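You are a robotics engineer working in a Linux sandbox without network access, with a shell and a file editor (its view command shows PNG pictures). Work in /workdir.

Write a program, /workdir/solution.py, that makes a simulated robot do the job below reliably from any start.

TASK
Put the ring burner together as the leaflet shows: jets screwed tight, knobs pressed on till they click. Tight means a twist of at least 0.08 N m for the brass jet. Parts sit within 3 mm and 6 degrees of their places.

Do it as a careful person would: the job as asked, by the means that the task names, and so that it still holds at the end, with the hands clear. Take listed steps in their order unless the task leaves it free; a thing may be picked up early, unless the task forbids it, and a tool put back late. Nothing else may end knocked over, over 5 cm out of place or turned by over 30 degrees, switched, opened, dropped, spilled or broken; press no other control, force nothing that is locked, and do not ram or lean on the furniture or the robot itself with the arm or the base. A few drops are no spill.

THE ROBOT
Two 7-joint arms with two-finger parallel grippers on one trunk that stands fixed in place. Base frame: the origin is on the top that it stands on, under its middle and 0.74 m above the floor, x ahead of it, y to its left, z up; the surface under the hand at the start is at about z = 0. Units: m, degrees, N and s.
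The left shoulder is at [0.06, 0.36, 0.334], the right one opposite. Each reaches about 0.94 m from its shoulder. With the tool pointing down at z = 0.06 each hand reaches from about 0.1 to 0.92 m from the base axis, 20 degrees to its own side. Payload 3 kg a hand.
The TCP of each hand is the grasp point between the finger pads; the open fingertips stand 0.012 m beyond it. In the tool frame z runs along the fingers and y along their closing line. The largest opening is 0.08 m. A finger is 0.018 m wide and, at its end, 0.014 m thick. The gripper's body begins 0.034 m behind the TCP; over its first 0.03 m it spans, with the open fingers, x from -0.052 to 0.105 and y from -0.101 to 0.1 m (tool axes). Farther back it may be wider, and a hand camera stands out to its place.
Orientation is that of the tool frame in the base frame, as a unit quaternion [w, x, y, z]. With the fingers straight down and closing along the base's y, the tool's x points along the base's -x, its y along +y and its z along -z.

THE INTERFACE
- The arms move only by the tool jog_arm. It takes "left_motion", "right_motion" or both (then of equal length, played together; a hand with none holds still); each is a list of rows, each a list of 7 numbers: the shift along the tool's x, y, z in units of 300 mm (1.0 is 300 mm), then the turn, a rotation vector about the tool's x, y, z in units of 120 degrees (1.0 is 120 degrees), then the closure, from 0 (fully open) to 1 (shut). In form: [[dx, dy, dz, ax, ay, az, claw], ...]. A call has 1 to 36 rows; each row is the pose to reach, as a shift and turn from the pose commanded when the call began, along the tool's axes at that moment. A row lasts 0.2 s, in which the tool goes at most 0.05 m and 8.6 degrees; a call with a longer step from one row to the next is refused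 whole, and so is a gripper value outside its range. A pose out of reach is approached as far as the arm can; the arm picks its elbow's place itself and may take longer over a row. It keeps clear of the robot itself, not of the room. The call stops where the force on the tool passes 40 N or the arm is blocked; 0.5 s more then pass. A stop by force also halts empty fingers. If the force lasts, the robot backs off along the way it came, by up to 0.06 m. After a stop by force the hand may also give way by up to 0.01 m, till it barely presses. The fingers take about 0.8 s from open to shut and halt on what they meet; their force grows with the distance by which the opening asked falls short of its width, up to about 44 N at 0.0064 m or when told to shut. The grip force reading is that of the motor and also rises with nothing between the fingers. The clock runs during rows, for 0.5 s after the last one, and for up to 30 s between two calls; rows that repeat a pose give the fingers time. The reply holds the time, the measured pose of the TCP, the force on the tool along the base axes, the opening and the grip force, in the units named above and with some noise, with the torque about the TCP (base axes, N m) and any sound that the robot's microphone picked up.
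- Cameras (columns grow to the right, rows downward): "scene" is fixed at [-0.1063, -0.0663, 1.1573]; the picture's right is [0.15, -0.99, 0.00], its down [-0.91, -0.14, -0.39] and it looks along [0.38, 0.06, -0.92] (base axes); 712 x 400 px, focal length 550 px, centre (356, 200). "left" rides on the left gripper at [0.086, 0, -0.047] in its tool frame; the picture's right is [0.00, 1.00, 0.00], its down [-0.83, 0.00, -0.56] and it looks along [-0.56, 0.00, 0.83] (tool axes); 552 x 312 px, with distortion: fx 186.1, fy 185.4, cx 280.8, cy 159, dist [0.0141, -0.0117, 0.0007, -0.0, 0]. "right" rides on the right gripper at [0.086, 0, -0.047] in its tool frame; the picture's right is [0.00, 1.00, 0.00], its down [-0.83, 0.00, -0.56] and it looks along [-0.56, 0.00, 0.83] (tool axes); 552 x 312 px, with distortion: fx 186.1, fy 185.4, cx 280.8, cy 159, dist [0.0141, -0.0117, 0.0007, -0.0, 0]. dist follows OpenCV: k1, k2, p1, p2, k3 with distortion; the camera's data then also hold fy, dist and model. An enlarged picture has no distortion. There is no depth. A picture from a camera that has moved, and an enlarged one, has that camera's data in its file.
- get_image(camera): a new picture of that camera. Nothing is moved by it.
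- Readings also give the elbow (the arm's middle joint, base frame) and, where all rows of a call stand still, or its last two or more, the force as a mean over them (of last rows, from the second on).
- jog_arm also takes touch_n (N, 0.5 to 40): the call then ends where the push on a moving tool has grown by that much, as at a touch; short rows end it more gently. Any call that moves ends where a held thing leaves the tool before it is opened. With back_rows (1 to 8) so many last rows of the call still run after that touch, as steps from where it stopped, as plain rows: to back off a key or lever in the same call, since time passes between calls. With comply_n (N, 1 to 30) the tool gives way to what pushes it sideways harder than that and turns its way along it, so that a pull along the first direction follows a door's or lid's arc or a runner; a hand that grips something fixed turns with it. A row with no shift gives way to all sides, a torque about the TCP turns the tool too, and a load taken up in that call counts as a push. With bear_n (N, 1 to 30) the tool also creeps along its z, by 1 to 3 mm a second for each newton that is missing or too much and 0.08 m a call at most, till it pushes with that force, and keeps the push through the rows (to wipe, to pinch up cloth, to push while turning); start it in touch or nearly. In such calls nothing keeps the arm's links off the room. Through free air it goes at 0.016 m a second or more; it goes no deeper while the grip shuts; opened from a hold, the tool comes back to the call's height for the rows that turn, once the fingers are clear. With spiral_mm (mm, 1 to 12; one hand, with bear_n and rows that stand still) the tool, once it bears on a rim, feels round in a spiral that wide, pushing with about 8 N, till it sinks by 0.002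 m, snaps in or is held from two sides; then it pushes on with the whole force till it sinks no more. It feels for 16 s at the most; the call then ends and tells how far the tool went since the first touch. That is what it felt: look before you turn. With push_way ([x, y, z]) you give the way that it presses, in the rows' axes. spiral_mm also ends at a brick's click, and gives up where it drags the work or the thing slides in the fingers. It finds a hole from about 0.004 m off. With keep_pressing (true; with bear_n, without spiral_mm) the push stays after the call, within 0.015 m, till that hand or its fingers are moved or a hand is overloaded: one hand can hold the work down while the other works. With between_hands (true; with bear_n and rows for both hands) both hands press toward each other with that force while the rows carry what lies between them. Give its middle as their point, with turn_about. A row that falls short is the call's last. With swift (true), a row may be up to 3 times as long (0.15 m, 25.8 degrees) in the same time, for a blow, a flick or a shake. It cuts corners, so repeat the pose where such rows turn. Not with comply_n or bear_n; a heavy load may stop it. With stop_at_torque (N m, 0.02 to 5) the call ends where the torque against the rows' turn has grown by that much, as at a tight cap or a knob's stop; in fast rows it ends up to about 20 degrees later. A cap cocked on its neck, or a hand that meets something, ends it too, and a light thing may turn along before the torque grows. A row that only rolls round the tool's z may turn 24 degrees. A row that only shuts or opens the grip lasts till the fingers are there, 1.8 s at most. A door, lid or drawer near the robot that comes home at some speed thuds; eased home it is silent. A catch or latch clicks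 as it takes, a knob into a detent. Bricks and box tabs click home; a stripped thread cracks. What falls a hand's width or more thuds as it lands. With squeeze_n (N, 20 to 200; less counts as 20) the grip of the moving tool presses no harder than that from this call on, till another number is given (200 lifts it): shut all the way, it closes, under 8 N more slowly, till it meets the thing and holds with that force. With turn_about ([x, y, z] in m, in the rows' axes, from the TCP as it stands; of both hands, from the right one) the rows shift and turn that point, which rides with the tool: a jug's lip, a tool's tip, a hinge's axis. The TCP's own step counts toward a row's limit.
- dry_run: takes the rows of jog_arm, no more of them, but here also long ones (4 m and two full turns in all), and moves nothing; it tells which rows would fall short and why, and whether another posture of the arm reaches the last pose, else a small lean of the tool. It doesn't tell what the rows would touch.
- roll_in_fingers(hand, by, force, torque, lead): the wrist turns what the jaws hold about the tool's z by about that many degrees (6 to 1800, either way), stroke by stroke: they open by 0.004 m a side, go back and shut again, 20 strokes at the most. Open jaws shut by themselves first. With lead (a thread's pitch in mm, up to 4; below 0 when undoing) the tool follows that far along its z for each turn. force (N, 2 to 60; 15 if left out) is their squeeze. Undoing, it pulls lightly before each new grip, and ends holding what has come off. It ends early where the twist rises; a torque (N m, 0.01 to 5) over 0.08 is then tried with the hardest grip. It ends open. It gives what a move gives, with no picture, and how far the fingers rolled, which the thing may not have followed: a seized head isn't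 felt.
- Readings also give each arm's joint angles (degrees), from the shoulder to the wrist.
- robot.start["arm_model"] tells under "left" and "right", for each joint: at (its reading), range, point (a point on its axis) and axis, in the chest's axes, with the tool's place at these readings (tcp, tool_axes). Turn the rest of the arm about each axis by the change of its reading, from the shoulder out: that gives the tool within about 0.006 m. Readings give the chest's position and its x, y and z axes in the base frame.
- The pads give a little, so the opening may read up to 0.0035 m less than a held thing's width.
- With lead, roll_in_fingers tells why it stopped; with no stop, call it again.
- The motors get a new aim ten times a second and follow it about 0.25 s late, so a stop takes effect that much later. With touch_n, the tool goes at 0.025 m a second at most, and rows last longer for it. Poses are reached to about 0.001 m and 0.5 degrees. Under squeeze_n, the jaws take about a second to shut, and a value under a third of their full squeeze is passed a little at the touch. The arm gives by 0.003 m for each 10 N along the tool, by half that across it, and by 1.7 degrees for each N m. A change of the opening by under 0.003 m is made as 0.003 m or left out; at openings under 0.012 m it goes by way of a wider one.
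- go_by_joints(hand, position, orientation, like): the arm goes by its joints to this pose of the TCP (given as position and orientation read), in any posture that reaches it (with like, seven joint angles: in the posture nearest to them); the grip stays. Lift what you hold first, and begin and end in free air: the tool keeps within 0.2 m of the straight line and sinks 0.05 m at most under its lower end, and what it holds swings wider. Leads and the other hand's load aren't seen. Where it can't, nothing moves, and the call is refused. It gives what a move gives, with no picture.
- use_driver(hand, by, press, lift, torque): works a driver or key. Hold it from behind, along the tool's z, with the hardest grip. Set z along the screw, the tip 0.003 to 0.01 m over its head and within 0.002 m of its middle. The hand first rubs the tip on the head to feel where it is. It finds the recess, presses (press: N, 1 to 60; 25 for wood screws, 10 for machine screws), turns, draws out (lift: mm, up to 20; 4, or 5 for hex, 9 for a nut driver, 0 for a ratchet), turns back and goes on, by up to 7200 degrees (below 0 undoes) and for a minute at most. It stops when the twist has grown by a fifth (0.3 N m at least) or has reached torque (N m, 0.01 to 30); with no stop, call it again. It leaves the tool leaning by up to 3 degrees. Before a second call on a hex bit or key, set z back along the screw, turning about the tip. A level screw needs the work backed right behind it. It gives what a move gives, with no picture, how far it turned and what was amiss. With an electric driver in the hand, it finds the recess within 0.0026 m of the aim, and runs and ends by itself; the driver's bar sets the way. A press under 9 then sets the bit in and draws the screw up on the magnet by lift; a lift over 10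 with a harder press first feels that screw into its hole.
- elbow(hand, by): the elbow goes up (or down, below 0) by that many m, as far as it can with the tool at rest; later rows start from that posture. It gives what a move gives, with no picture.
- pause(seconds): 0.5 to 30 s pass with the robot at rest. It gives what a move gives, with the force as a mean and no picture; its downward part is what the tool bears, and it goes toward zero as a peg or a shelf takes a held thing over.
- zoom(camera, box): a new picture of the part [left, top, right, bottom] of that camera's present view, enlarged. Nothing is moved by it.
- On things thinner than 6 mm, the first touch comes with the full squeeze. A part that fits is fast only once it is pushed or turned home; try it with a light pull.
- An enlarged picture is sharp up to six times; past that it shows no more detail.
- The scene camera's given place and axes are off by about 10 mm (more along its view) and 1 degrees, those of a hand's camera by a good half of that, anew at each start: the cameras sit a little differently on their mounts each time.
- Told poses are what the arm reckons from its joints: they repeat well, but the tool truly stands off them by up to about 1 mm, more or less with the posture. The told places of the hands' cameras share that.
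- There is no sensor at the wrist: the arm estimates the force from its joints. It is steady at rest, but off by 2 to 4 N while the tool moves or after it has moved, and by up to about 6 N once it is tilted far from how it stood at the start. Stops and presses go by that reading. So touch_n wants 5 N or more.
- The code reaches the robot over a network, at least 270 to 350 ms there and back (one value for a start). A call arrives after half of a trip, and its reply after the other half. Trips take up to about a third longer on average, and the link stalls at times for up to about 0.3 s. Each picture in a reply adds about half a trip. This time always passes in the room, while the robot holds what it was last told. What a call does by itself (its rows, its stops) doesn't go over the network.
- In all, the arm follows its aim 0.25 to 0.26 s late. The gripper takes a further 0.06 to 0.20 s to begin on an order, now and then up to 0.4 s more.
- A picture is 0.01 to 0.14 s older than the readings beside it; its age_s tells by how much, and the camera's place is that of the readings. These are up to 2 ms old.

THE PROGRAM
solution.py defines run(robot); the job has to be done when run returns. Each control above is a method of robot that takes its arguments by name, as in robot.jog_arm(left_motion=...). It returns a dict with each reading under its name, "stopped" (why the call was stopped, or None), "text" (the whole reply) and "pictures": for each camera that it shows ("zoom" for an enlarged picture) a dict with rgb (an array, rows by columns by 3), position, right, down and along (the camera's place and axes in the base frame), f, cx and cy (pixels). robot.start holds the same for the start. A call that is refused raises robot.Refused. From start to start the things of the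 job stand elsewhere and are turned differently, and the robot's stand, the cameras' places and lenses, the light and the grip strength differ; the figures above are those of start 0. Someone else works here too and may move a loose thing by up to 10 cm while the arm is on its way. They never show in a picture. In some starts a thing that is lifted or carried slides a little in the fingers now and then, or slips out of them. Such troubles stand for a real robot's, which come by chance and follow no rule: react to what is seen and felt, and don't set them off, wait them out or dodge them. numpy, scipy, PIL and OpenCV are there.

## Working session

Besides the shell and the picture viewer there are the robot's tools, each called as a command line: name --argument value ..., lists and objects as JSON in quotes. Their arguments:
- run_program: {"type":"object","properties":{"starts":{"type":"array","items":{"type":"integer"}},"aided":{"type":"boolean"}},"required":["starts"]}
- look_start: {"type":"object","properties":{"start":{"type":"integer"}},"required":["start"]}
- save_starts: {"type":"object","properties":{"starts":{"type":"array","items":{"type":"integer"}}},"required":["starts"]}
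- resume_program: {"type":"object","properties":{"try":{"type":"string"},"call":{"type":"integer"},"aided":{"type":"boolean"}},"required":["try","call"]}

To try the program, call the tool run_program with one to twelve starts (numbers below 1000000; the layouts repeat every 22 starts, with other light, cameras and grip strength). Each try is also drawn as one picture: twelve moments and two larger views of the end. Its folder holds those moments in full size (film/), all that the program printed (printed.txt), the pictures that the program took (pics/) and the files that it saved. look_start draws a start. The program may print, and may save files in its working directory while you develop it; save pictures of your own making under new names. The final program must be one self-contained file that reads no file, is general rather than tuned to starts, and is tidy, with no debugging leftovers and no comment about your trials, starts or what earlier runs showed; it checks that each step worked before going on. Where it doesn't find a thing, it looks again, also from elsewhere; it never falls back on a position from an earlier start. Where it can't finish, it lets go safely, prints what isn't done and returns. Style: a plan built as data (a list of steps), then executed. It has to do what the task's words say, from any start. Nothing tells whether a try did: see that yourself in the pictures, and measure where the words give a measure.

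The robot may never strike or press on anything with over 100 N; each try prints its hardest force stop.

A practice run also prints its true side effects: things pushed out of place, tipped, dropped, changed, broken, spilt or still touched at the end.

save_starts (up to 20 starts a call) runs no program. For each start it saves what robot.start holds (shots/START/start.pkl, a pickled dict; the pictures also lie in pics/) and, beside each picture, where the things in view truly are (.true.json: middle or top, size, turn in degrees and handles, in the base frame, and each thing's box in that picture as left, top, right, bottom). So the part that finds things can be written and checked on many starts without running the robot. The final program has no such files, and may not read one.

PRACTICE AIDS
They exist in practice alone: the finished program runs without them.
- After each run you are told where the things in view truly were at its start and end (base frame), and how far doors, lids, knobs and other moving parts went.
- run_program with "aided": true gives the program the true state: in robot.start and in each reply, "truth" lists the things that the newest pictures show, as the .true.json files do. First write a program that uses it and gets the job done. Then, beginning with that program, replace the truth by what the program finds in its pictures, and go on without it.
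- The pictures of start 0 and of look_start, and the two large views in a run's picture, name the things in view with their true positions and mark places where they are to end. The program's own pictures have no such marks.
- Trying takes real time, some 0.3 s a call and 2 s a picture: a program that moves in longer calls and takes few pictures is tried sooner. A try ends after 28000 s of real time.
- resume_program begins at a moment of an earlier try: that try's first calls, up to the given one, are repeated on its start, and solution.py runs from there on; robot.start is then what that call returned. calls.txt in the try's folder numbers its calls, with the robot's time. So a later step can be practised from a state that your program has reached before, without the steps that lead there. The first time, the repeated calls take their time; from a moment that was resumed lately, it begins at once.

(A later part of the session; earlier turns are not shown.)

```bash
cd /workdir; cat src/d_vision.py src/e_arm.py
```

```text
# ---------------------------------------------------------------- pictures

HUES = {"red": (-20, 9), "copper": (9, 30), "brass": (30, 60)}
MARGIN = 32
GRID = 1.5 * MM


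def square(count):
    """All whole steps in a plane up to that many each way."""
    return np.indices((2 * count + 1,) * 2).reshape(2, -1).T - count


def blurred(image, sigma):
    return cv2.GaussianBlur(image, (0, 0), sigma)


class View:
    """A picture of a hand camera, reduced to its edges and its colours."""

    def __init__(self, picture, arm):
        axes = Rotation.from_matrix(np.c_[picture["right"], picture["down"], picture["along"]]).as_matrix()
        self.told, self.arm, self.gap = pose(picture["position"], axes), arm, arm.gap
        self.tool = self.told @ inverse(CAMERA)
        self.focus, self.centre = picture["f"], np.array([picture["cx"], picture["cy"]]) - 0.5
        self.size = np.array(picture["rgb"].shape[1::-1])
        self.hand = [(FINGER, self.tool @ T) for T in finger_places(arm.gap)] + [(PALM, self.tool)]
        self.balls = arm.links.balls(arm.q)[UPPER_BALLS]
        image = blurred(picture["rgb"].astype(np.float32), 1.0)
        self.find_edges(2.2 * image - 1.2 * image.mean(2, keepdims=True))
        self.find_colours(image)
        self.fields = {}

    def find_edges(self, image):
        across, down = (cv2.Sobel(image, -1, dx, 1 - dx, scale=1 / 8) for dx in (1, 0))
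        xx, xy, yy = ((a * b).mean(2) for a, b in ((across, across), (across, down), (down, down)))
        slope = np.sqrt((xx + yy + np.hypot(xx - yy, 2 * xy)) / 2)
        heading = np.arctan2(blurred(2 * xy, 1.0), blurred(xx - yy, 1.0)) / 2
        rows, columns = np.indices(slope.shape, np.float32)
        before, after, far_before, far_after = (
            cv2.remap(slope, columns + step * np.cos(heading), rows + step * np.sin(heading), cv2.INTER_LINEAR,
                      borderMode=cv2.BORDER_REPLICATE) for step in (-1, 1, -3, 3))
        light = np.sqrt(image.mean(2) + 10)
        sharpness = (slope - np.minimum(far_before, far_after)) / light
        grain = np.median(slope / light) + 0.01
        weight = np.clip((sharpness / grain - 1.5) / 4, 0, 1)
        ridge = (slope > before) & (slope >= after) & (weight > 0)
        ridge[:3] = ridge[-3:] = ridge[:, :3] = ridge[:, -3:] = False
        self.headings, self.weights = heading[ridge], weight[ridge]
        offset = (before - after)[ridge] / (2 * (before + after - 2 * slope)[ridge])
        self.edgels = np.c_[columns[ridge] + offset * np.cos(self.headings), rows[ridge] + offset * np.sin(self.headings)]

    def find_colours(self, image):
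        hue, saturation, value = cv2.split(cv2.cvtColor(image, cv2.COLOR_RGB2HSV))
        hue = (hue + 180) % 360 - 180
        vivid = (saturation > 0.42) & (saturation * value > 14)
        self.colours = {name: vivid & (hue >= low) & (hue < high) for name, (low, high) in HUES.items()}
        self.colours["grey"] = ~vivid
        around = cv2.morphologyEx(value, cv2.MORPH_CLOSE, np.ones((51, 51), np.uint8))
        self.colours["black"] = ~vivid & (value < 0.5 * around)

    @property
    def camera(self):
        return self.told @ self.arm.mount

    @property
    def eye(self):
        return self.camera[:3, 3]

    def project(self, points):
        seen = apply(inverse(self.camera), points)
        return self.centre + self.focus * seen[..., :2] / np.maximum(seen[..., 2:], 5 * MM)

    def cast(self, pixels, height):
        """The points at that height which the pixels show."""
        rays = np.insert((pixels - self.centre) / self.focus, 2, 1, axis=-1) @ self.camera[:3, :3].T
        return self.eye + rays * (height - self.eye[2]) / np.minimum(rays[..., 2:], -0.05)

    def scale(self, point):
        """Pixels for each metre at the point."""
        return self.focus / np.linalg.norm(point - self.eye)

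    def holds(self, points, border=4):
        pixels = self.project(points)
        return np.all((pixels >= border) & (pixels < self.size - border), axis=-1)

    def sees(self, points, bodies):
        """Which points are in the picture and not behind the bodies or the robot."""
        seen = self.holds(points)
        way, far = unit(points - self.eye), np.linalg.norm(points - self.eye, axis=1)
        along = np.clip(way @ (self.balls - self.eye).T, 0, far[:, None])
        misses = np.linalg.norm(self.eye + along[..., None] * way[:, None] - self.balls, axis=2)
        seen &= (misses > BALL_RADIUS[UPPER_BALLS]).all(1)
        for shape, T in self.hand + list(bodies):
            back = inverse(T)
            seen[seen] = ~shape.hides(apply(back, points[seen]), apply(back, self.eye))
        return seen

    def outline(self, shape, T, bodies):
        """Points and tangents, in the shape's frame, of those of its edges that this picture can show."""
        thin = max(1, int(2.5 / (shape.step * self.scale(apply(T, shape.middle)))))
        points, tangents = shape.edges(apply(inverse(T), self.eye), thin)
        seen = self.sees(apply(T, points), bodies)
        return points[seen], tangents[seen]

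    def draw(self, T, points, tangents):
        """Pixels, normals' headings and foreshortening of a shape's edge points."""
        points, tangents = apply(T, points), tangents @ T[:3, :3].T
        pixels = self.project(points)
        way = self.project(points + 0.1 * MM * tangents) - pixels
        along = np.sum(tangents * unit(points - self.eye), axis=1)
        return pixels, np.arctan2(-way[:, 0], way[:, 1]), np.sqrt(np.maximum(1 - along ** 2, 0))

    def field(self, cell):
        """The edges on a grid of that many pixels, as complex numbers with their doubled heading."""
        if cell not in self.fields:
            grid = np.zeros((*self.size[::-1], 2), np.float32)
            columns, rows = np.round(self.edgels).astype(int).T
            grid[rows, columns] = self.weights[:, None] * np.c_[np.cos(2 * self.headings), np.sin(2 * self.headings)]
            sigma = 0.3 + 0.6 * cell
            grid = (2.7 * sigma * blurred(grid, sigma))[::cell, ::cell] @ np.array([1, 1j], np.complex64)
            self.fields[cell] = np.pad(grid / np.maximum(1, np.abs(grid)), 2 * MARGIN)
        return self.fields[cell]

    def answers(self, pixels, headings, lengths, cell, shifts):
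        """For each shift on the grid, how many of the edge points the picture bears out."""
        field = self.field(cell)
        at = np.clip(np.round(pixels / cell).astype(int) + 2 * MARGIN, MARGIN, np.array(field.shape[::-1]) - MARGIN - 1)
        strides = np.array([1, field.shape[1]])
        found = field.ravel()[at @ strides + (shifts @ strides)[:, None]]
        return (found @ (lengths * np.exp(-2j * headings)).astype(np.complex64)).real

    def matches(self, shape, T, outline, reach):
        """Pairs the picture's edges with a shape's: the outline's index, the error in pixels, the weight, the slope."""
        pixels, headings, _ = self.draw(T, *outline)
        points, scale = apply(T, outline[0]), self.scale(apply(T, shape.middle))
        reach, spacing = max(reach * scale, 1.3), max(shape.step * scale, 2.5)
        near = np.all((self.edgels > pixels.min(0) - reach) & (self.edgels < pixels.max(0) + reach), axis=1)
        edgels, found = self.edgels[near], self.headings[near]
        lever = 1.2 * np.hypot(reach, spacing)
        tree = cKDTree(np.c_[pixels, lever * np.cos(2 * headings), lever * np.sin(2 * headings)])
        index = tree.query(np.c_[edgels, lever * np.cos(2 * found), lever * np.sin(2 * found)], 4)[1]
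        normals = np.c_[np.cos(headings), np.sin(headings)]
        offsets = edgels[:, None] - pixels[index]
        errors = np.sum(offsets * normals[index], axis=2)
        aside = np.maximum(np.sum(offsets ** 2, axis=2) - errors ** 2, 0) / spacing ** 2
        misfit = (errors / reach) ** 2 + aside ** 2 + (2 * np.sin(found[:, None] - headings[index])) ** 2
        best = np.arange(len(index)), misfit.argmin(1)
        weights = self.weights[near] * np.maximum(1 - misfit[best], 0) ** 2 / (2 + 20 * (0.1 * MM * scale) ** 2)
        slopes = np.stack([np.sum((self.project(points + 1e-5 * way) - pixels) * normals, axis=1) / 1e-5
                           for way in np.eye(3)], -1)
        return index[best], errors[best], weights, slopes[index[best]]

    def covered(self, shape, T):
        """The pixels on or close to the shape."""
        pixels = np.indices(self.size[::-1] // 4)[::-1].reshape(2, -1).T * 4 + 1.5
        hit = shape.hides(apply(inverse(T), self.cast(pixels, -20 * MM)), apply(inverse(T), self.eye))
        hit = cv2.dilate(hit.reshape(self.size[::-1] // 4).astype(np.uint8), np.ones((3, 3)))
        return cv2.resize(hit, tuple(map(int, self.size)), interpolation=cv2.INTER_NEAREST) > 0

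    def explain(self, shape, T, colours=()):
        """Takes out what a known body accounts for: its edges, and all that has its colours within its outline."""
        pixels, headings, _ = self.draw(T, *shape.edges(apply(inverse(T), self.eye)))
        reach = max(2.0, 0.8 * shape.step * self.scale(apply(T, shape.middle)))
        known = cKDTree(np.c_[pixels, reach * np.cos(2 * headings), reach * np.sin(2 * headings)])
        keep = known.query(np.c_[self.edgels, reach * np.cos(2 * self.headings), reach * np.sin(2 * self.headings)],
                           distance_upper_bound=reach)[0] > reach
        covered = self.covered(shape, T) if colours else None
        for name in colours:
            own = cv2.dilate(self.colours[name].astype(np.uint8), np.ones((3, 3))) & covered
            keep &= own[tuple(np.round(self.edgels).astype(int).T[::-1])] == 0
            self.colours[name] = self.colours[name] & ~covered
        self.edgels, self.headings, self.weights = self.edgels[keep], self.headings[keep], self.weights[keep]
        self.fields = {}

    def hints(self, colour):
        """For each pixel, how many pixels away something of that colour is."""
        mask = self.colours[colour].astype(np.uint8)
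        if colour == "grey":
            edges = np.zeros(mask.shape, np.float32)
            edges[tuple(np.round(self.edgels).astype(int).T[::-1])] = self.weights ** 2
            scale = MM * self.scale(self.cast(self.centre, 0))
            mask &= blurred(edges, 6 * scale) * scale > 0.04
        return cv2.distanceTransform(1 - cv2.morphologyEx(mask, cv2.MORPH_OPEN, np.ones((4, 4))), cv2.DIST_L2, 3)


def slide(shape, T, views, reach):
    """The level shift of a pose within reach that the views bear out best, and its score."""
    middle, count = apply(T, shape.middle), 0
    shifts = np.insert(square(int(reach / GRID) + 1) * GRID, 2, 0, axis=1)
    scores = np.zeros(len(shifts))
    for view in views:
        cell = max(1, int(round(GRID * view.scale(middle))))
        pixels, headings, lengths = view.draw(T, *shape.sketch(apply(inverse(T), view.eye)))
        steps = np.clip(np.round((view.project(middle + shifts) - view.project(middle)) / cell), -MARGIN, MARGIN)
        scores += view.answers(pixels, headings, lengths, cell, steps.astype(int))
        count += lengths.sum()
    return shifted(T, shifts[scores.argmax()]), scores.max() / np.sqrt(count)


def certainty(shift, degrees, axes=np.eye(3)):
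    """The information matrix of a pose known to so many mm and degrees along and about the axes."""
    spread = np.r_[np.broadcast_to(shift, 3) * MM, np.radians(np.broadcast_to(degrees, 3))]
    frame = np.kron(np.eye(2), axes)
    return frame @ np.diag(spread ** -2.0) @ frame.T


def offset(shape, T, origin):
    """The step, as shift of the middle and turn, from the pose origin to T."""
    return np.r_[apply(T, shape.middle) - apply(origin, shape.middle), spin_vector(T[:3, :3] @ origin[:3, :3].T)]


def fit(shape, T, views, prior, bodies=(), expected=None, reaches=(3, 1.6, 0.9, 0.5)):
    """Draws a pose onto the views' edges while the prior holds it to the expected one; also gives its information."""
    expected, drawn_at = T if expected is None else expected, None
    for reach in reaches:
        for _ in range(6):
            if drawn_at is None or apart(T, drawn_at)[0] > 3 * MM or apart(T, drawn_at)[1] > 4:
                outlines, drawn_at = [(view, view.outline(shape, T, bodies)) for view in views], T
            H, g = prior.copy(), -prior @ offset(shape, T, expected)
            for view, outline in outlines:
                if len(outline[0]) > 12:
                    index, errors, weights, slopes = view.matches(shape, T, outline, reach * MM)
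                    J = np.c_[slopes, np.cross((outline[0][index] - shape.middle) @ T[:3, :3].T, slopes)]
                    H, g = H + J.T @ (J * weights[:, None]), g + J.T @ (weights * errors)
            step = 1.3 * np.linalg.solve(H, g)
            T = shifted(turned(T, spin(step[3:]), apply(T, shape.middle)), step[:3])
            if np.linalg.norm(step[:3]) + shape.radius * np.linalg.norm(step[3:]) < 0.08 * reach * MM:
                break
    return T, H


def agreement(shape, T, views, bodies=(), colour=None):
    """The share of a shape's edge points that the views bear out, their number, and how often it is taken in."""
    hits = total = cover = 0.0
    for view in views:
        points, tangents = shape.edges(apply(inverse(T), view.eye), thin=2)
        seen = view.sees(apply(T, points), bodies)
        if seen.sum() > 5:
            cell = max(1, int(round(0.45 * MM * view.scale(apply(T, shape.middle)))))
            pixels, headings, lengths = view.draw(T, points[seen], tangents[seen])
            borne_out = view.answers(pixels, headings, lengths, cell, square(1)).max()
            hits += borne_out * (tint(shape, T, view, bodies, colour) if colour else 1)
            total += lengths.sum()
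            cover += seen.mean()
    return hits / max(total, 1), total, cover


def tint(shape, T, view, bodies, colour):
    """The share of the shape's visible surface that has the colour."""
    points = shape.skin()[::max(1, len(shape.skin()) // 150)]
    points = apply(T, points[~shape.hides(points, apply(inverse(T), view.eye))])
    columns, rows = np.round(view.project(points[view.sees(points, bodies)])).astype(int).T
    return min(1.0, view.colours[colour][rows, columns].mean() / 0.65) if len(rows) else 1.0


def calibrate(arm, views, frame_at):
    """Sets the arm's camera mount from several views of the frame, and gives the frame's pose."""

    def unpack(x):
        return pose(x[:3], spin(x[3:6])), pose((*x[6:8], BOARD_TOP), spin(x[8] * Z))

    def residuals(x, sightings):
        mount, frame = unpack(x)
        return np.concatenate([W @ offset(FRAME, told @ mount @ T, frame) for told, T, W in sightings]
                              + [x[:3] / (8 * MM), x[3:6] / 0.015])

    for reach, depths in (30, range(-24, 25, 4)), (6, (0,)), (2, (0,)):
        sightings = []
        for view in views:
            T = max((slide(FRAME, shifted(frame_at, depth * MM * Z), [view], reach * MM) for depth in depths),
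                    key=lambda found: found[1])[0]
            T, H = fit(FRAME, T, [view], certainty(10, (1, 1, 3)), reaches=(6, 4, 2.5, 1.5, 0.9, 0.5))
            if agreement(FRAME, T, [view])[0] > 0.3:
                spread = np.linalg.inv(H) + np.linalg.inv(certainty(0.4, 0.06))
                sightings.append((view.told, inverse(view.camera) @ T, np.linalg.cholesky(np.linalg.inv(spread)).T))
        if len(sightings) < 3:
            raise Setback(f"the {arm.name} camera did not make out the frame")
        start = np.r_[np.zeros(6), frame_at[:2, 3], spin_vector(frame_at[:3, :3])[2]]
        arm.mount, frame_at = unpack(least_squares(residuals, start, args=(sightings,), x_scale=MM,
                                                   loss="soft_l1", f_scale=2).x)
    return frame_at
# ---------------------------------------------------------------- one arm

FULL_GAP = 80 * MM
PICTURE_SIZE, PICTURE_CENTRE, PICTURE_FOCUS = np.array([552, 312]), np.array([280.8, 159]), 186


class Setback(Exception):
    """A step did not come out as planned."""


class Arm:
    def __init__(self, robot, name):
        self.robot, self.name = robot, name
        self.links = Linkage(robot.start["arm_model"][name], robot.start["chest position"])
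        self.mount = np.eye(4)
        self.held = self.held_at = None
        self.read(robot.start)
        self.closure = float(np.clip(1 - self.gap / FULL_GAP, 0, 1))

    def read(self, reply):
        w, *xyz = reply[f"{self.name}_orientation"]
        self.T = pose(reply[f"{self.name}_position"], Rotation.from_quat([*xyz, w]).as_matrix())
        self.q = np.radians(reply[f"{self.name}_joint angles"]) * self.links.signs
        self.gap = reply[f"{self.name}_finger_gap"]
        self.force = np.array(reply[f"{self.name}_contact_force"])
        return reply

    def call(self, control, **arguments):
        try:
            reply = self.read(getattr(self.robot, control)(**arguments))
        except self.robot.Refused as refusal:
            raise Setback(f"{control} was refused: {refusal}") from None
        if self.held and ("left the tool" in (reply["stopped"] or "") or self.gap < (self.held.kind.width - 6) * MM):
            lost, self.held = self.held, None
            raise Setback(f"the {lost.kind.name} slipped out of the fingers")
        return reply

    def motion(self, path):
        steps = [inverse(self.T) @ T for T in path]
        return {f"{self.name}_motion": [
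            [*map(float, step[:3, 3] / 0.3), *map(float, np.degrees(spin_vector(step[:3, :3])) / 120), self.closure]
            for step in steps]}

    def jog(self, path, **options):
        return self.call("jog_arm", **self.motion(path), **options)

    def can_follow(self, path):
        return "fall short" not in self.robot.dry_run(**self.motion(path))["text"]

    def glide(self, goal, step=30 * MM, step_degrees=6.0):
        """Moves along the straight way to the goal, easing in and out."""
        distance, degrees = apart(self.T, goal)
        count = int(np.ceil(1.5 * max(distance / step, degrees / step_degrees, 0.1)))
        path = blend(self.T, goal, (1 - np.cos(np.pi * np.arange(1, count + 1) / count)) / 2)
        for first in range(0, count, 36):
            self.arrived(self.jog(path[first:first + 36]), path[first:first + 36][-1])

    def creep(self, goal, step=5 * MM):
        """Moves slowly to the goal and stops at a touch; tells whether it got there."""
        self.jog(between(self.T, goal, step, 2)[:36], touch_n=10)
        return apart(self.T, goal)[0] < 2.5 * MM

    def trim(self, goal):
        """Takes out what is left of the error after a move."""
        for _ in range(3):
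            distance, degrees = apart(self.T, goal)
            if distance > 0.4 * MM or degrees > 0.25:
                self.jog([goal])

    def bear(self, way, force, seconds, **options):
        """Pushes along a direction of the room with that force, for so long."""
        return self.jog([self.T] * min(36, int(seconds / 0.2) + 1), bear_n=force,
                        push_way=(way @ self.T[:3, :3]).tolist(), **options)

    def swing(self, q):
        """Moves by the joints into the posture q."""
        T = self.links.tool(q)
        *xyz, w = map(float, Rotation.from_matrix(T[:3, :3]).as_quat())
        self.arrived(self.call("go_by_joints", hand=self.name, position=T[:3, 3].tolist(), orientation=[w, *xyz],
                               like=np.degrees(q * self.links.signs).tolist()), T)

    def arrived(self, reply, goal):
        distance, degrees = apart(self.T, goal)
        if reply["stopped"] or distance > 6 * MM or degrees > 3:
            raise Setback(f"the {self.name} arm did not arrive: {reply['stopped'] or 'out of reach'}")

    def set_gap(self, gap, **options):
        self.closure = float(np.clip(1 - gap / FULL_GAP, 0, 1))
        return self.call("jog_arm", **{f"{self.name}_motion": [[0, 0, 0, 0, 0, 0, self.closure]]}, **options)

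    def pixels(self, points, T=None):
        """Where the points lie in the hand camera's whole picture with the tool at T."""
        seen = apply(inverse((self.T if T is None else T) @ CAMERA @ self.mount), points)
        return PICTURE_CENTRE + PICTURE_FOCUS * seen[..., :2] / np.maximum(seen[..., 2:], 10 * MM)

    def look(self, points, border):
        """An enlarged picture that takes in the points and a border around them."""
        around = np.reshape(points, (-1, 1, 3)) + border * np.vstack([np.eye(3), -np.eye(3)])
        pixels = np.clip(self.pixels(around.reshape(-1, 3)), 0, PICTURE_SIZE)
        half = PICTURE_SIZE / 2 * max(1 / 6, *np.ptp(pixels, axis=0) / PICTURE_SIZE)
        middle = np.clip((pixels.min(0) + pixels.max(0)) / 2, half, PICTURE_SIZE - half)
        box = [int(round(edge)) for edge in (*middle - half, *middle + half)]
        return View(self.robot.zoom(camera=self.name, box=box)["pictures"]["zoom"], self)
```

```bash
cd /workdir; cat src/f_room.py src/g_search.py
```

```text
# ---------------------------------------------------------------- keeping clear

FAR = 40 * MM
TRAVEL_HEIGHT = 0.17
WALL = Shape([block(800, 900, -1500, 1500, 0, 1500)], step=100)
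UNSEEN = Shape([Prism([[(520, 0), (680, 280), (800, 280), (800, 0)]], (-700, 700), ON_EDGE)], step=100)
POLE = Shape([block(-100, 92, -28, 28, 60, 128), Lathe([(0, 0), (48, 0), (48, 110), (28, 110), (28, 950), (0, 950)])],
             step=30)
FOOT = Shape([Prism([[(74, -40), (74, 40), (25, 97), (-20, 97), (-155, 75), (-155, -75), (-20, -97), (25, -97)]],
                    (0, 18)), Lathe([(0, 0), (70, 0), (58, 100), (56, 200), (0, 200)])], step=20)


def clearance(points, bodies, radii=0.0):
    """The least distance, up to FAR, from each set of points or balls to the placed shapes."""
    gaps = np.full(points.shape[:-1], FAR)
    radii = np.broadcast_to(radii, gaps.shape)
    low, high = points.reshape(-1, 3).min(0), points.reshape(-1, 3).max(0)
    for shape, T in bodies:
        middle = apply(T, shape.middle)
        if np.linalg.norm(middle - np.clip(middle, low, high)) < shape.radius + radii.max() + FAR:
            near = np.linalg.norm(points - middle, axis=-1) < shape.radius + radii + FAR
            gaps[near] = np.minimum(gaps[near], shape.distance(apply(inverse(T), points[near])) - radii[near])
    return gaps.min(-1)


def finger_points(gap):
    return np.vstack([apply(T, FINGER.skin(3.5 * MM)) for T in finger_places(gap)])


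def finger_corners(gap):
    return np.array(list(itertools.product((-9 * MM, 9 * MM), (-gap / 2, gap / 2), (12 * MM,))))


@dataclass(eq=False)
class Thing:
    """A part; it has no pose while it is held or lost."""
    kind: "Kind"
    T: np.ndarray
    fitted: bool = False


class Room:
    """The two arms among everything that they must not hit."""

    def __init__(self, robot):
        self.arms = [Arm(robot, "left"), Arm(robot, "right")]
        self.fixtures = [(WALL, np.eye(4)), (POLE, np.eye(4))]
        self.fixtures += [(FOOT, pose(arm.links.shoulder * (1, 1, 0))) for arm in self.arms]
        self.frame = None
        self.holders, self.things = [], []

    def other(self, arm):
        return self.arms[arm is self.arms[0]]

    def bodies(self, *left_out):
        if self.frame is None:
            return self.fixtures + [(UNSEEN, np.eye(4))]
        return (self.fixtures + [(shape, self.frame) for shape in (LEAFLET, BOARD, FRAME) if shape not in left_out]
                + [(HOLDER, T) for T in self.holders]
                + [(thing.kind.shape, thing.T) for thing in self.things if thing.T is not None and thing not in left_out])

    @staticmethod
    def parked(arm):
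        return np.radians([75 * arm.links.side, -15, 0, 130, 0, 65, 0])

    def arm_clearance(self, arm, q, beside=None):
        """How far the links keep from the room, from each other and from the other arm in the posture beside."""
        balls = arm.links.balls(q)
        moving = BALL_LINK >= 1
        links = moving & ~HAND_BALLS
        other = self.other(arm)
        others = other.links.balls(self.parked(other) if beside is None else beside)
        across = np.linalg.norm(balls[:, moving, None] - others, axis=-1) - BALL_RADIUS[moving, None] - BALL_RADIUS
        return np.min([arm.links.own_clearance(balls), across.min((1, 2)) - 10 * MM,
                       clearance(balls[:, links], self.bodies(), BALL_RADIUS[links]),
                       (balls[:, links, 2] - BALL_RADIUS[links]).min(1) - 20 * MM], axis=0)

    def postures(self, arm, targets):
        """The easiest posture for each target and its cost, which is infinite where there is none."""
        q, reached = arm.links.postures(targets)
        costs = np.full(reached.shape, np.inf)
        if reached.any():
            room, play = self.arm_clearance(arm, q[reached]), arm.links.play(q[reached])
            twist = np.abs(q[reached][:, [2, 4]]).sum(1) + 0.2 * np.abs(q[reached][:, 6])
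            straight = np.maximum(0.6 - q[reached][:, 3], 0)
            costs[reached] = np.where((room > 8 * MM) & (play > 4), twist + 8 * straight + 3 * (1 - room / FAR)
                                      + 3 * np.maximum(1 - play / 20, 0), np.inf)
        best = costs.argmin(1)
        return q[np.arange(len(q)), best], costs.min(1)

    @staticmethod
    def load_points(arm):
        """Points on the hand and on what it holds, in the tool's frame."""
        load = [apply(arm.held_at, arm.held.kind.shape.skin()[::2])] if arm.held else []
        return np.vstack([PALM.skin(10 * MM), finger_points(arm.gap)[::2], *load])

    def straight(self, arm, q, goal, points):
        """The posture in which a straight move from q to the goal ends, or None where that way isn't clear."""
        postures = arm.links.trace(q, between(arm.links.tool(q), goal, 15 * MM))
        if postures is None or arm.links.play(postures[1:]).min() < 2:
            return None
        rooms = self.arm_clearance(arm, postures), clearance(apply_all(arm.links.tool(postures), points), self.bodies())
        return postures[-1] if all(room.min() > min(room[0], 8 * MM) - 3 * MM for room in rooms) else None

    def raised(self, arm, q, points):
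        """The posture at travelling height that a straight move from q leads to, or None."""
        T = arm.links.tool(q)
        rise = TRAVEL_HEIGHT - apply(T, points)[:, 2].min()
        if rise < 5 * MM:
            return q
        outward = unit((T[:3, 3] - arm.links.shoulder) * (1, 1, 0))
        for lean in (0, 0.3, -0.3, 0.7):
            end = self.straight(arm, q, shifted(T, rise * (Z + lean * outward)), points)
            if end is not None:
                return end
        return None

    def swing_is_clear(self, arm, start, end, points):
        q = np.linspace(start, end, int(np.degrees(np.abs(end - start).max()) / 4) + 3)
        poses = arm.links.tool(q)
        hand = apply_all(poses, points[::3])
        room = np.minimum(self.arm_clearance(arm, q, self.other(arm).q), clearance(hand, self.bodies()))
        tilts = np.degrees(np.arccos(np.clip(-poses[:, 2, 2], -1, 1)))
        return (room.min() >= min(room[0], room[-1], 20 * MM) - 2 * MM and hand[..., 2].min() > TRAVEL_HEIGHT - 0.03
                and poses[:, 2, 3].min() > poses[[0, -1], 2, 3].min() - 0.045
                and (not arm.held or tilts.max() < tilts[[0, -1]].max() + arm.held.kind.sway))

    def swings(self, arm, start, end, points):
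        """Postures to swing through from start to end."""
        middle = (start + end) / 2
        ready = np.radians([0, -10, 0, 120, 0, 65, 0])
        detours = [[], [middle - np.radians([0, 15, 0, 0, 0, 0, 0])], [middle - np.radians([0, 25, 0, 25, 0, 0, 0])],
                   [ready + middle * (1, 0, 0, 0, 0, 0, 1)],
                   [ready + q * (1, 0, 0, 0, 0, 0, 1) for q in (start, end)]]
        for detour in detours:
            stops = [start, *detour, end]
            if all(self.swing_is_clear(arm, a, b, points) for a, b in zip(stops, stops[1:])):
                return stops[1:]
        raise Setback(f"the {arm.name} arm finds no clear way")

    def rise(self, arm):
        q = self.raised(arm, arm.q, self.load_points(arm))
        if q is None:
            raise Setback(f"the {arm.name} arm has no room to rise")
        if q is not arm.q:
            arm.glide(arm.links.tool(q))

    def park(self, arm):
        if np.abs(arm.q - self.parked(arm)).max() > 0.2:
            self.rise(arm)
            for stop in self.swings(arm, arm.q, self.parked(arm), self.load_points(arm)):
                arm.swing(stop)

    def travel(self, arm, q, gap=None):
        """Takes the arm to the posture q, over everything unless it is close by; empty fingers go to the gap."""
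        self.park(self.other(arm))
        regrip = gap is not None and abs(gap - arm.gap) > 2 * MM
        if np.abs(q - arm.q).max() < 0.35 and not regrip:
            if self.straight(arm, arm.q, arm.links.tool(q), self.load_points(arm)) is not None:
                return arm.glide(arm.links.tool(q), 15 * MM)
        self.rise(arm)
        if regrip:
            arm.set_gap(gap)
        points = self.load_points(arm)
        above = self.raised(arm, q, points)
        if above is None:
            raise Setback(f"the {arm.name} arm has no room to come down")
        for stop in self.swings(arm, arm.q, above, points):
            arm.swing(stop)
        if above is not q:
            arm.glide(arm.links.tool(q), 20 * MM)

    def station(self, arm, eye, points):
        """Brings the hand camera to the eye point, turned so that it sees the points past the fingers."""
        turns = [pointing_down(yaw, tilt) for yaw in range(0, 360, 15) for tilt in (-35, -25, -15, 0, 15, 30)]
        poses = np.array([pose(eye - R @ CAMERA[:3, 3], R) for R in turns])
        spread = np.array([np.abs((arm.pixels(points, T) - (280, 120)) / (260, 120)).max() for T in poses])
        poses, spread = poses[np.argsort(spread)[:48]], np.sort(spread)[:48]
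        q, costs = self.postures(arm, poses)
        costs += 6 * spread
        costs[clearance(apply_all(poses, self.load_points(arm)), self.bodies()) < 20 * MM] = np.inf
        if not np.isfinite(costs.min()):
            raise Setback(f"the {arm.name} camera can't get there")
        self.travel(arm, q[costs.argmin()], FULL_GAP)
# ---------------------------------------------------------------- finding things

CELL = 20 * MM
# A way of resting: the orientation, how many degrees the tilt may be off it, and how much to believe in it.
Attitude = namedtuple("Attitude", "R play belief")
Guess = namedtuple("Guess", "score T attitude")
LEVEL, OVERTURNED = Attitude(np.eye(3), 0.3, 1.0), Attitude(turn(Y, 180), 3, 0.75)


def attitudes(R, step, play, belief):
    return [Attitude(turn(Z, yaw) @ R, play, belief) for yaw in range(0, 360, step)]


SMALL_ATTITUDES = (LEVEL, OVERTURNED, *attitudes(turn(Y, 20), 45, 8, 0.87), *attitudes(turn(Y, 90), 15, 4, 1.0))
RING_ATTITUDES = (LEVEL, OVERTURNED, *attitudes(turn(Y, 6), 90, 4, 0.9))
FLAT_ATTITUDES = [a for roll in (0, 90, -90) for a in attitudes(turn(X, roll), 12, 2, 0.8 if roll else 1.0)]


def find_frame(views):
    """Roughly where the frame stands, from the pattern of its brass studs and stems."""
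    marks = []
    for view in views:
        _, _, stats, middles = cv2.connectedComponentsWithStats(view.colours["brass"].astype(np.uint8))
        for area, point in zip(stats[1:, cv2.CC_STAT_AREA], view.cast(middles[1:], 40 * MM)):
            if 150 < area / (MM * view.scale(point)) ** 2 < 900:
                marks.append(point * (1, 1, 0))
    pattern, guesses = np.c_[STUDS + STEMS, np.zeros(5)] * MM, []
    for a, b in itertools.permutations(marks, 2):
        if abs(np.linalg.norm(b - a) - np.linalg.norm(pattern[2] - pattern[1])) < 12 * MM:
            T = pose((a + b) / 2, np.c_[np.cross(unit(b - a), Z), unit(b - a), Z])
            guesses.append((cKDTree(marks).query(apply(T, pattern))[0].max(), shifted(T, BOARD_TOP * Z)))
    miss, T = min(guesses, key=lambda guess: guess[0], default=(np.inf, None))
    return T if miss < 14 * MM else None


def floors(places, bodies):
    """The points above these places of the table on which something could rest."""
    columns = np.insert(places, 2, 0, axis=1)[:, None] + np.arange(-1, 150, 2)[:, None] * MM * Z
    solid = (clearance(columns[..., None, :], bodies) < 0) | (columns[..., 2] < 0)
    top = solid[:, :-8] & ~np.any([solid[:, k:k - 8 or None] for k in range(1, 9)], axis=0)
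    return columns[:, :-8][top] + MM * Z


def resting(shape, R, point):
    """The pose with that orientation in which the shape rests above the point."""
    return pose(point - (*R[:2] @ shape.middle, (shape.creases[0] @ R[2]).min()), R)


def guesses(kind, views, spots):
    """Scored first guesses at the poses of things of that kind that rest near the spots."""
    shape, hints = kind.shape, [view.hints(kind.colour) for view in views]
    probes = shape.skin()[::len(shape.skin()) // 40]
    for attitude in kind.attitudes:
        rest = resting(shape, attitude.R, np.zeros(3))
        shown, hinted = np.zeros((2, len(spots), len(views)), bool)
        for index, (view, away) in enumerate(zip(views, hints)):
            near = view.holds(spots, -shape.radius * view.scale(view.cast(view.centre, 0)))
            points = spots[near, None] + apply(rest, probes)
            inside = view.holds(points)
            columns, rows = np.moveaxis(np.clip(view.project(points), 0, view.size - 1).astype(int), -1, 0)
            close = away[rows, columns] < 0.7 * CELL * view.focus / np.linalg.norm(points - view.eye, axis=-1)
            shown[near, index] = inside.mean(1) > 0.4
            hinted[near, index] = shown[near, index] & ((close & inside).sum(1) > 0.8 * inside.sum(1))
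        for index in np.flatnonzero(hinted.sum(1) > 0.3 * shown.sum(1)):
            T, score = slide(shape, shifted(rest, spots[index]), itertools.compress(views, hinted[index]), 0.55 * CELL)
            yield Guess(score * attitude.belief, T, attitude)


def showing(views, shape, T):
    return [view for view in views if view.holds(apply(T, shape.creases[0][::20])).mean() > 0.3]


def headroom(shape, T, bodies):
    """How far a pose floats above what could carry it; below zero where it sinks in."""
    skin = apply(T, shape.skin())
    return min(clearance(skin, bodies), skin[:, 2].min())


def settle(kind, guess, views, bodies):
    """Fits a guess to the views, resting on something; gives the fitted guess and the share of its edges seen."""
    shape, play, views = kind.shape, guess.attitude.play, showing(views, kind.shape, guess.T)
    T = fit(shape, guess.T, views, certainty((8, 8, 0.5 + 0.3 * play), (play, play, 10)), bodies)[0]
    if play > 1:
        T = fit(shape, shifted(T, -headroom(shape, T, bodies) * Z), views, certainty((8, 8, 0.5), (play, play, 10)),
                bodies, reaches=(1.6, 0.9, 0.5))[0]
    share, count, cover = agreement(shape, T, views, bodies, kind.colour)
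    share *= abs(headroom(shape, T, bodies)) < 4 * MM
    return Guess(share * np.sqrt(count) * guess.attitude.belief, T, guess.attitude), share * min(1.0, cover / 0.6)


def unlike(kind, A, B):
    degrees = angle(A[:3, 2], B[:3, 2]) if len(kind.turns) > 1 else apart(A, B)[1]
    return degrees > 17 or abs(A[2, 3] - B[2, 3]) > 6 * MM


def turned_right(kind, T, views, bodies):
    """Settles a round thing's turn about its axis: by its holes, or else with its y axis level."""
    shape, axis = kind.shape, T[:3, 2] * (-1 if kind.reversible and T[2, 2] < 0 else 1)
    if shape.bores:
        views = showing(views, shape, T)
        T = max((T @ mm(R=turn(Z, degrees)) for degrees in range(0, 180, 2)), key=lambda U: slide(shape, U, views, 0)[1])
        return fit(shape, T, views, certainty((2, 2, 0.5), (0.5, 0.5, 3)), bodies)[0]
    if len(kind.turns) == 1:
        return T
    heading = np.degrees(np.arctan2(axis[1], axis[0])) if np.hypot(*axis[:2]) > 0.02 else 0
    R = swing(turn(Z, heading) @ turn(Y, angle(axis, Z)) @ Z, axis) @ turn(Z, heading) @ turn(Y, angle(axis, Z))
    return pose(apply(T, shape.middle * Z) - R @ (shape.middle * Z), R)


def explain(views, kind, T):
    for view in views:
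        if view.holds(apply(T, kind.shape.creases[0])).any():
            view.explain(kind.shape, T, {"grey": ["black"], "black": []}.get(kind.colour, [kind.colour]))


def search(kind, count, views, places, bodies):
    """The poses of up to so many things of that kind near the places; the views no longer show them afterwards."""
    shape, bodies, found, misses = kind.shape, list(bodies), [], 0
    spots = np.vstack([floors(places + step, bodies) - (*step, 0) for step in CELL * square(1)[[1, 3, 4, 5, 7]]])
    ranked = sorted(guesses(kind, views, np.unique(spots.round(4), axis=0)), key=lambda guess: -guess.score)
    while ranked and len(found) < count and misses < 6:
        middles = np.array([apply(guess.T, shape.middle) for guess in ranked])
        near = np.linalg.norm(middles - middles[0], axis=1) < min(shape.radius, 25 * MM)
        rivals = []
        for guess in itertools.compress(ranked, near):
            if (len(rivals) < 7 and guess.score > 0.6 * ranked[0].score
                    and all(unlike(kind, guess.T, rival.T) for rival in rivals)):
                rivals.append(guess)
        ranked = list(itertools.compress(ranked, ~near))
        best, share = max((settle(kind, rival, views, bodies) for rival in rivals), key=lambda pair: pair[0].score)
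        if share < (0.3 if kind.colour == "grey" else 0.18):
            misses += 1
            continue
        found.append(turned_right(kind, best.T, views, bodies))
        bodies.append((shape, found[-1]))
        explain(views, kind, found[-1])
        ranked = [guess for guess in ranked if clearance(apply(guess.T, shape.skin()[::7]), bodies[-1:]) > 0]
    return found
```

```bash
cd /workdir; cat src/h_moves.py src/j_plan.py
```

```text
# ---------------------------------------------------------------- choosing grips and ways

HOVER = 55 * MM
TABLE = np.stack(np.meshgrid(np.arange(0.04, 0.72, CELL), np.arange(-0.84, 0.76, CELL)), -1).reshape(-1, 2)
ANY_LEAN = [lean for lean in range(-175, 181, 5) if abs(lean) <= 70 or lean % 15 == 0]
UPRIGHT, LYING = 0, 90
# The tool comes to the hover pose in the posture q and goes on to the final pose with its fingers at the gap.
Move = namedtuple("Move", "cost arm q hover final gap")


def grips(kind, leans):
    """Tool poses in a part's frame, and how far each leans off the part's axis."""
    found = [(mm(R=turn(Z, degrees))
              @ mm(0, side, tip + 6 * abs(np.cos(np.radians(lean))) + 9 * abs(np.sin(np.radians(lean))),
                   turn(Y, 180 + lean)) @ mm(z=-6), abs(lean))
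             for lean, tip, side, degrees in itertools.product(leans, kind.tips, kind.sides, kind.approaches)]
    return map(np.array, zip(*found))


def hand_costs(poses, gap, bodies, own=()):
    """What it costs that the hand comes near things at these poses; infinite where it touches them or its own part."""
    fingers, costs = finger_points(gap), np.zeros(len(poses))
    parts = [(fingers[fingers[:, 2] > 7 * MM], 0.7, 0.7), (fingers[fingers[:, 2] <= 7 * MM], 0.7, 5),
             (PALM.skin(10 * MM), 3, 15)]
    for points, least, ample in parts:
        for chunk in np.array_split(np.flatnonzero(np.isfinite(costs)), len(poses) // 200 + 1):
            if len(chunk):
                placed = apply_all(poses[chunk], points)
                room = np.minimum(clearance(placed, bodies), placed[..., 2].min(1)) / MM
                free = np.minimum(room, clearance(placed, own) / MM) > least
                costs[chunk] += np.where(free, 3 * np.maximum(1 - room / ample, 0), np.inf)
    return costs


def moves(room, arms, finals, backs, costs, gap):
    """The moves that reach the cheaper final poses from their hover poses (so far back), the best first."""
    chosen = np.argsort(costs)[:min(60, np.isfinite(costs).sum())]
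    finals, costs, found = finals[chosen], costs[chosen], []
    hovers = finals.copy()
    hovers[:, :3, 3] += backs[chosen]
    for arm in arms if len(chosen) else ():
        q, strain = room.postures(arm, finals)
        q, reached = arm.links.follow(q, hovers)
        good = np.isfinite(strain) & reached & (arm.links.play(q) > 4) & (room.arm_clearance(arm, q) > 8 * MM)
        for index in np.flatnonzero(good):
            detour = min(2.0, 3 * np.abs(q[index] - arm.q).max()) + 0.15 * np.abs(q[index] - arm.q).max()
            found.append(Move(costs[index] + strain[index] + detour, arm, q[index], hovers[index], finals[index], gap))
    return sorted(found, key=lambda move: move.cost)


def picks(room, kind, T, leans, bodies, price=lambda grip: 0.0):
    """Moves that bring the open fingers round a part at T; the price of a grip says how well it serves later."""
    held, lean = grips(kind, leans)
    finals = T @ held
    possible = (finals[:, 2, 2] < -0.5) & (np.abs(finals[:, 2, 1]) < (0.45 if abs(T[2, 2]) > 0.7 else 0.15))
    finals, costs = finals[possible], lean[possible] / 15 + 4 * np.abs(finals[possible, 2, 1])
    lifts = np.array([0, 1.5, 3, 4.5][:2 if T[2, 2] > 0.99 else 4])
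    finals = (finals + lifts[:, None, None, None] * MM * np.outer(np.eye(4)[2], np.eye(4)[3])).reshape(-1, 4, 4)
    costs = (costs + lifts[:, None]).ravel() + [price(inverse(T) @ final) for final in finals]
    for margin, extra in (5, 0), (2.5, 2):
        gap, usable = (kind.width + 2 * margin) * MM, np.isfinite(costs)
        total = costs[usable] + extra + hand_costs(finals[usable], gap, bodies, [(kind.shape, T)])
        yield from moves(room, room.arms, finals[usable], -HOVER * finals[usable, :3, 2], total, gap)


def seatings(room, arm, kind, held_at, seat, bodies):
    """Moves that put a held part on its seat."""
    finals = np.array([seat @ mm(R=turn(Z, degrees)) @ inverse(held_at) for degrees in kind.turns])
    gap, backs = (kind.width + kind.slack) * MM, np.tile((kind.entry + 22) * MM * Z, (len(finals), 1))
    costs = hand_costs(finals + kind.stop * MM * np.outer(np.eye(4)[2], np.eye(4)[3]), gap, bodies)
    return moves(room, [arm], finals, backs, costs, gap)


def righting(kind, held_at, aim):
    """The tool's tilt that sets a held part down nearest to the aimed tilt, and how far it stays off it."""
    hand = np.vstack([finger_corners(kind.width * MM), PALM.creases[0]])
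    tilts = np.arange(-55, 56, 2.5)
    ups = np.c_[np.sin(np.radians(tilts)), np.zeros(len(tilts)), -np.cos(np.radians(tilts))]
    needed = np.where(hand[:, 2] > 0, 0.8 * MM, 5 * MM)
    free = (ups @ hand.T - needed).min(1) > (ups @ apply(held_at, kind.shape.creases[0][::5]).T).min(1)
    misses = np.where(free, np.abs(np.degrees(np.arccos(np.clip(ups @ held_at[:3, 2], -1, 1))) - aim), np.inf)
    return tilts[misses.argmin()], misses.min()


def free_spots(room, shape, near, bodies):
    """Level places on the board or the table with room around them, spread out, the nearest first."""
    spots = floors(TABLE[(TABLE[:, 0] > 0.16) & (TABLE[:, 0] < 0.52) & (np.abs(TABLE[:, 1]) < 0.66)], bodies)
    spots = spots[spots[:, 2] < BOARD_TOP + 2 * MM]
    ring = circle(shape.radius + 10 * MM, 0, 10 * MM)[0]
    under = clearance((spots[:, None] + ring - 2 * MM * Z)[..., None, :], [(BOARD, room.frame)]) < 0
    level = under.all(1) | (spots[:, 2] < 2 * MM) & ~under.any(1)
    around = np.vstack([circle(radius, z * MM, 10 * MM)[0] for z in (15, 60) for radius in (1e-3, shape.radius)])
    others = [body for body in bodies if body[0] is not BOARD]
    chosen = []
    for spot in sorted(spots[level & (clearance(spots[:, None] + around, others) > 22 * MM)],
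                       key=lambda spot: np.linalg.norm(spot - near)):
        if len(chosen) < 14 and all(np.linalg.norm(spot - other) > 35 * MM + 5 * MM * len(chosen) for other in chosen):
            chosen.append(spot)
    return chosen


def set_downs(room, arm, kind, held_at, aim, spots, bodies):
    """Moves that put a held part down on one of the spots, as near to the aimed tilt as the hand allows."""
    tilt, miss = righting(kind, held_at, aim)
    if miss > kind.steady or not len(spots):
        return []
    finals = np.array([resting(kind.shape, pointing_down(yaw, tilt) @ held_at[:3, :3], spot) @ inverse(held_at)
                       for spot in spots for yaw in range(0, 360, 20)])
    gap = (kind.width + 10) * MM
    costs = hand_costs(finals, gap, bodies) + 0.1 * (np.arange(len(finals)) // 18)
    return moves(room, [arm], finals, np.tile(30 * MM * Z, (len(finals), 1)), costs, gap)


class Planner:
    """Chooses how a part gets to its seat: straight from where it lies, or by way of setting it down anew."""

    def __init__(self, room, thing, seat):
        self.room, self.thing, self.kind, self.seat = room, thing, thing.kind, seat

    def direct(self, T, bodies):
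        for leans in self.kind.leans:
            best, onward = None, {}
            for move in itertools.islice(picks(self.room, self.kind, T, leans, bodies), 40):
                if best and move.cost > best.cost - min(onward.values()):
                    break
                held_at = inverse(move.final) @ T
                key = move.arm.name, *held_at[:3, 2:].round(3).ravel(), *held_at[:3, 0].round(1) * (len(self.kind.turns) < 3)
                if key not in onward:
                    options = seatings(self.room, move.arm, self.kind, held_at, self.seat, bodies)
                    onward[key] = options[0].cost / 2 if options else np.inf
                if move.cost + onward[key] < (best.cost if best else np.inf) and self.open_above(move):
                    best = move._replace(cost=move.cost + onward[key])
            if best:
                return best
        return None

    def open_above(self, move):
        points = np.vstack([PALM.skin(10 * MM), finger_points(move.gap)[::2]])
        return self.room.raised(move.arm, move.q, points) is not None

    def righting_picks(self, T, aim, bodies):
        def price(grip):
            miss = righting(self.kind, inverse(grip), aim)[1]
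            return miss / 5 if miss < self.kind.steady - 4 else np.inf

        return filter(self.open_above, picks(self.room, self.kind, T, ANY_LEAN, bodies, price))

    def put_down(self, arm, held_at, aim, spots, bodies):
        """The best move that sets the part down so that it can be taken on from there."""
        for move in set_downs(self.room, arm, self.kind, held_at, aim, spots, bodies)[:24:3]:
            T = move.final @ held_at
            T = turned_right(self.kind, resting(self.kind.shape, swing(T[:3, 2], Z if aim == UPRIGHT else T[:3, 2] * (1, 1, 0)) @ T[:3, :3],
                        apply(T, self.kind.shape.middle) * (1, 1, 0) + apply(T, self.kind.shape.skin())[:, 2].min() * Z), [], bodies)
            if self.open_above(move) and (self.direct(T, bodies) if aim == UPRIGHT
                                          else next(self.righting_picks(T, UPRIGHT, bodies), None)):
                return move
        return None

    def pick(self):
        """The move that takes the part, and the tilt at which it must be set down first (None if it needn't be)."""
        T, bodies = self.thing.T, self.room.bodies(self.thing)
        move = self.direct(T, bodies)
        if move:
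            return move, None
        spots = free_spots(self.room, self.kind.shape, T[:3, 3], bodies)
        for aim in UPRIGHT, LYING:
            for move in itertools.islice(self.righting_picks(T, aim, bodies), 0, 12, 3):
                if self.put_down(move.arm, inverse(move.final) @ T, aim, spots, bodies):
                    return move._replace(cost=move.cost + 10 + aim), aim
        raise Setback(f"there is no way to take the {self.kind.name}")
# ---------------------------------------------------------------- the plan (lengths in mm, angles in degrees)

ALL_ROUND = tuple(range(0, 360, 15))
STRAIGHT, LEANING = ((0,),), ((0,), (-15, 15), (-30, 30))


@dataclass(frozen=True, eq=False)
class Kind:
    name: str
    shape: Shape
    colour: str
    width: float                        # between the finger pads
    entry: float                        # the height over its seat at which it begins to meet its mates
    tips: tuple = (2,)                  # how far over its foot the fingertips may end
    sides: tuple = (0,)                 # how far off its axis it is gripped
    approaches: tuple = ALL_ROUND       # the turns about its axis at which it can be gripped
    turns: tuple = ALL_ROUND            # the turns about its axis at which it sits right
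    leans: tuple = LEANING              # how far the tool may lean off its axis, the better ones first
    stop: float = 0                     # the height over its seat below which the hand can't follow it
    slack: float = 7                    # how far the fingers open to let it go there
    steady: float = 26                  # set down within this tilt, it comes to rest the right way
    sway: float = 90                    # how far it may tilt on the way
    reversible: bool = False
    attitudes: tuple = SMALL_ATTITUDES


RING = dict(width=45, sides=(-68, 68), leans=STRAIGHT, slack=3.5, sway=8, attitudes=RING_ATTITUDES)
KINDS = {kind.name: kind for kind in [
    Kind("flame ring", FLAME_RING, "brass", entry=6, tips=(5,), stop=2, **RING),
    Kind("flame cap", CAP, "brass", width=56, entry=5, tips=(5,), stop=1.5, slack=3, leans=STRAIGHT),
    Kind("collar", COLLAR, "copper", width=43.6, entry=60, stop=17, reversible=True),
    Kind("knob", KNOB, "red", width=33.5, entry=12),
    Kind("jet", JET, "brass", width=17, entry=9, leans=STRAIGHT),
    Kind("burner ring", BURNER_RING, "grey", entry=7.5, turns=(0, 180), **RING),
    Kind("tube", TUBE, "grey", width=36, entry=32, tips=(30,)),
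    Kind("cup", CUP, "grey", width=56, entry=7.5),
    Kind("pan support", SUPPORT, "black", width=10, entry=36, tips=(66,), approaches=(0, 180), turns=(0,),
         attitudes=FLAT_ATTITUDES)]}

# A step fastens a part of a kind on its seat in the frame, where it rests on the parts of the steps named as mates.
Step = namedtuple("Step", "name kind seat mates fasten")


def build_plan():
    studs = dict(zip(("middle", "right", "left"), STUDS))
    rows = [(f"{side} jet", "jet", mm(*at, 28), (), Job.screw) for side, at in studs.items()]
    rows += [(f"{side} tube", "tube", mm(*at, 20), (), Job.set_in) for side, at in studs.items()]
    rows += [(f"{side} collar", "collar", mm(*at, 23), (f"{side} tube",), Job.slip_over) for side, at in studs.items()]
    rows += [("cup", "cup", mm(z=75.4), ("middle tube",), Job.set_in),
             ("burner ring", "burner ring", mm(z=75.4), ("right tube", "left tube"), Job.set_in),
             ("flame ring", "flame ring", mm(z=87.4), ("burner ring",), Job.set_in),
             ("flame cap", "flame cap", mm(z=87.7), ("cup",), Job.set_in)]
    rows += [(f"pan support {number}", "pan support", at @ mm(z=36), (), Job.set_in)
             for number, at in enumerate(SOCKETS, 1)]
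    rows += [(f"{side} knob", "knob", mm(*at, 36), (), Job.press) for side, at in zip(("right", "left"), STEMS)]
    return [Step(name, KINDS[kind], seat, mates, fasten) for name, kind, seat, mates, fasten in rows]


def run(robot):
    plan = build_plan()
    job = Job(robot, plan)
    try:
        for step in plan:
            job.carry_out(step)
    except Setback as setback:
        print(f"Stopped: {setback}.")
    job.withdraw()
    undone = [step.name for step in plan if step.name not in job.done]
    print(f"Not done: {', '.join(undone)}." if undone else "The burner is put together.")
```

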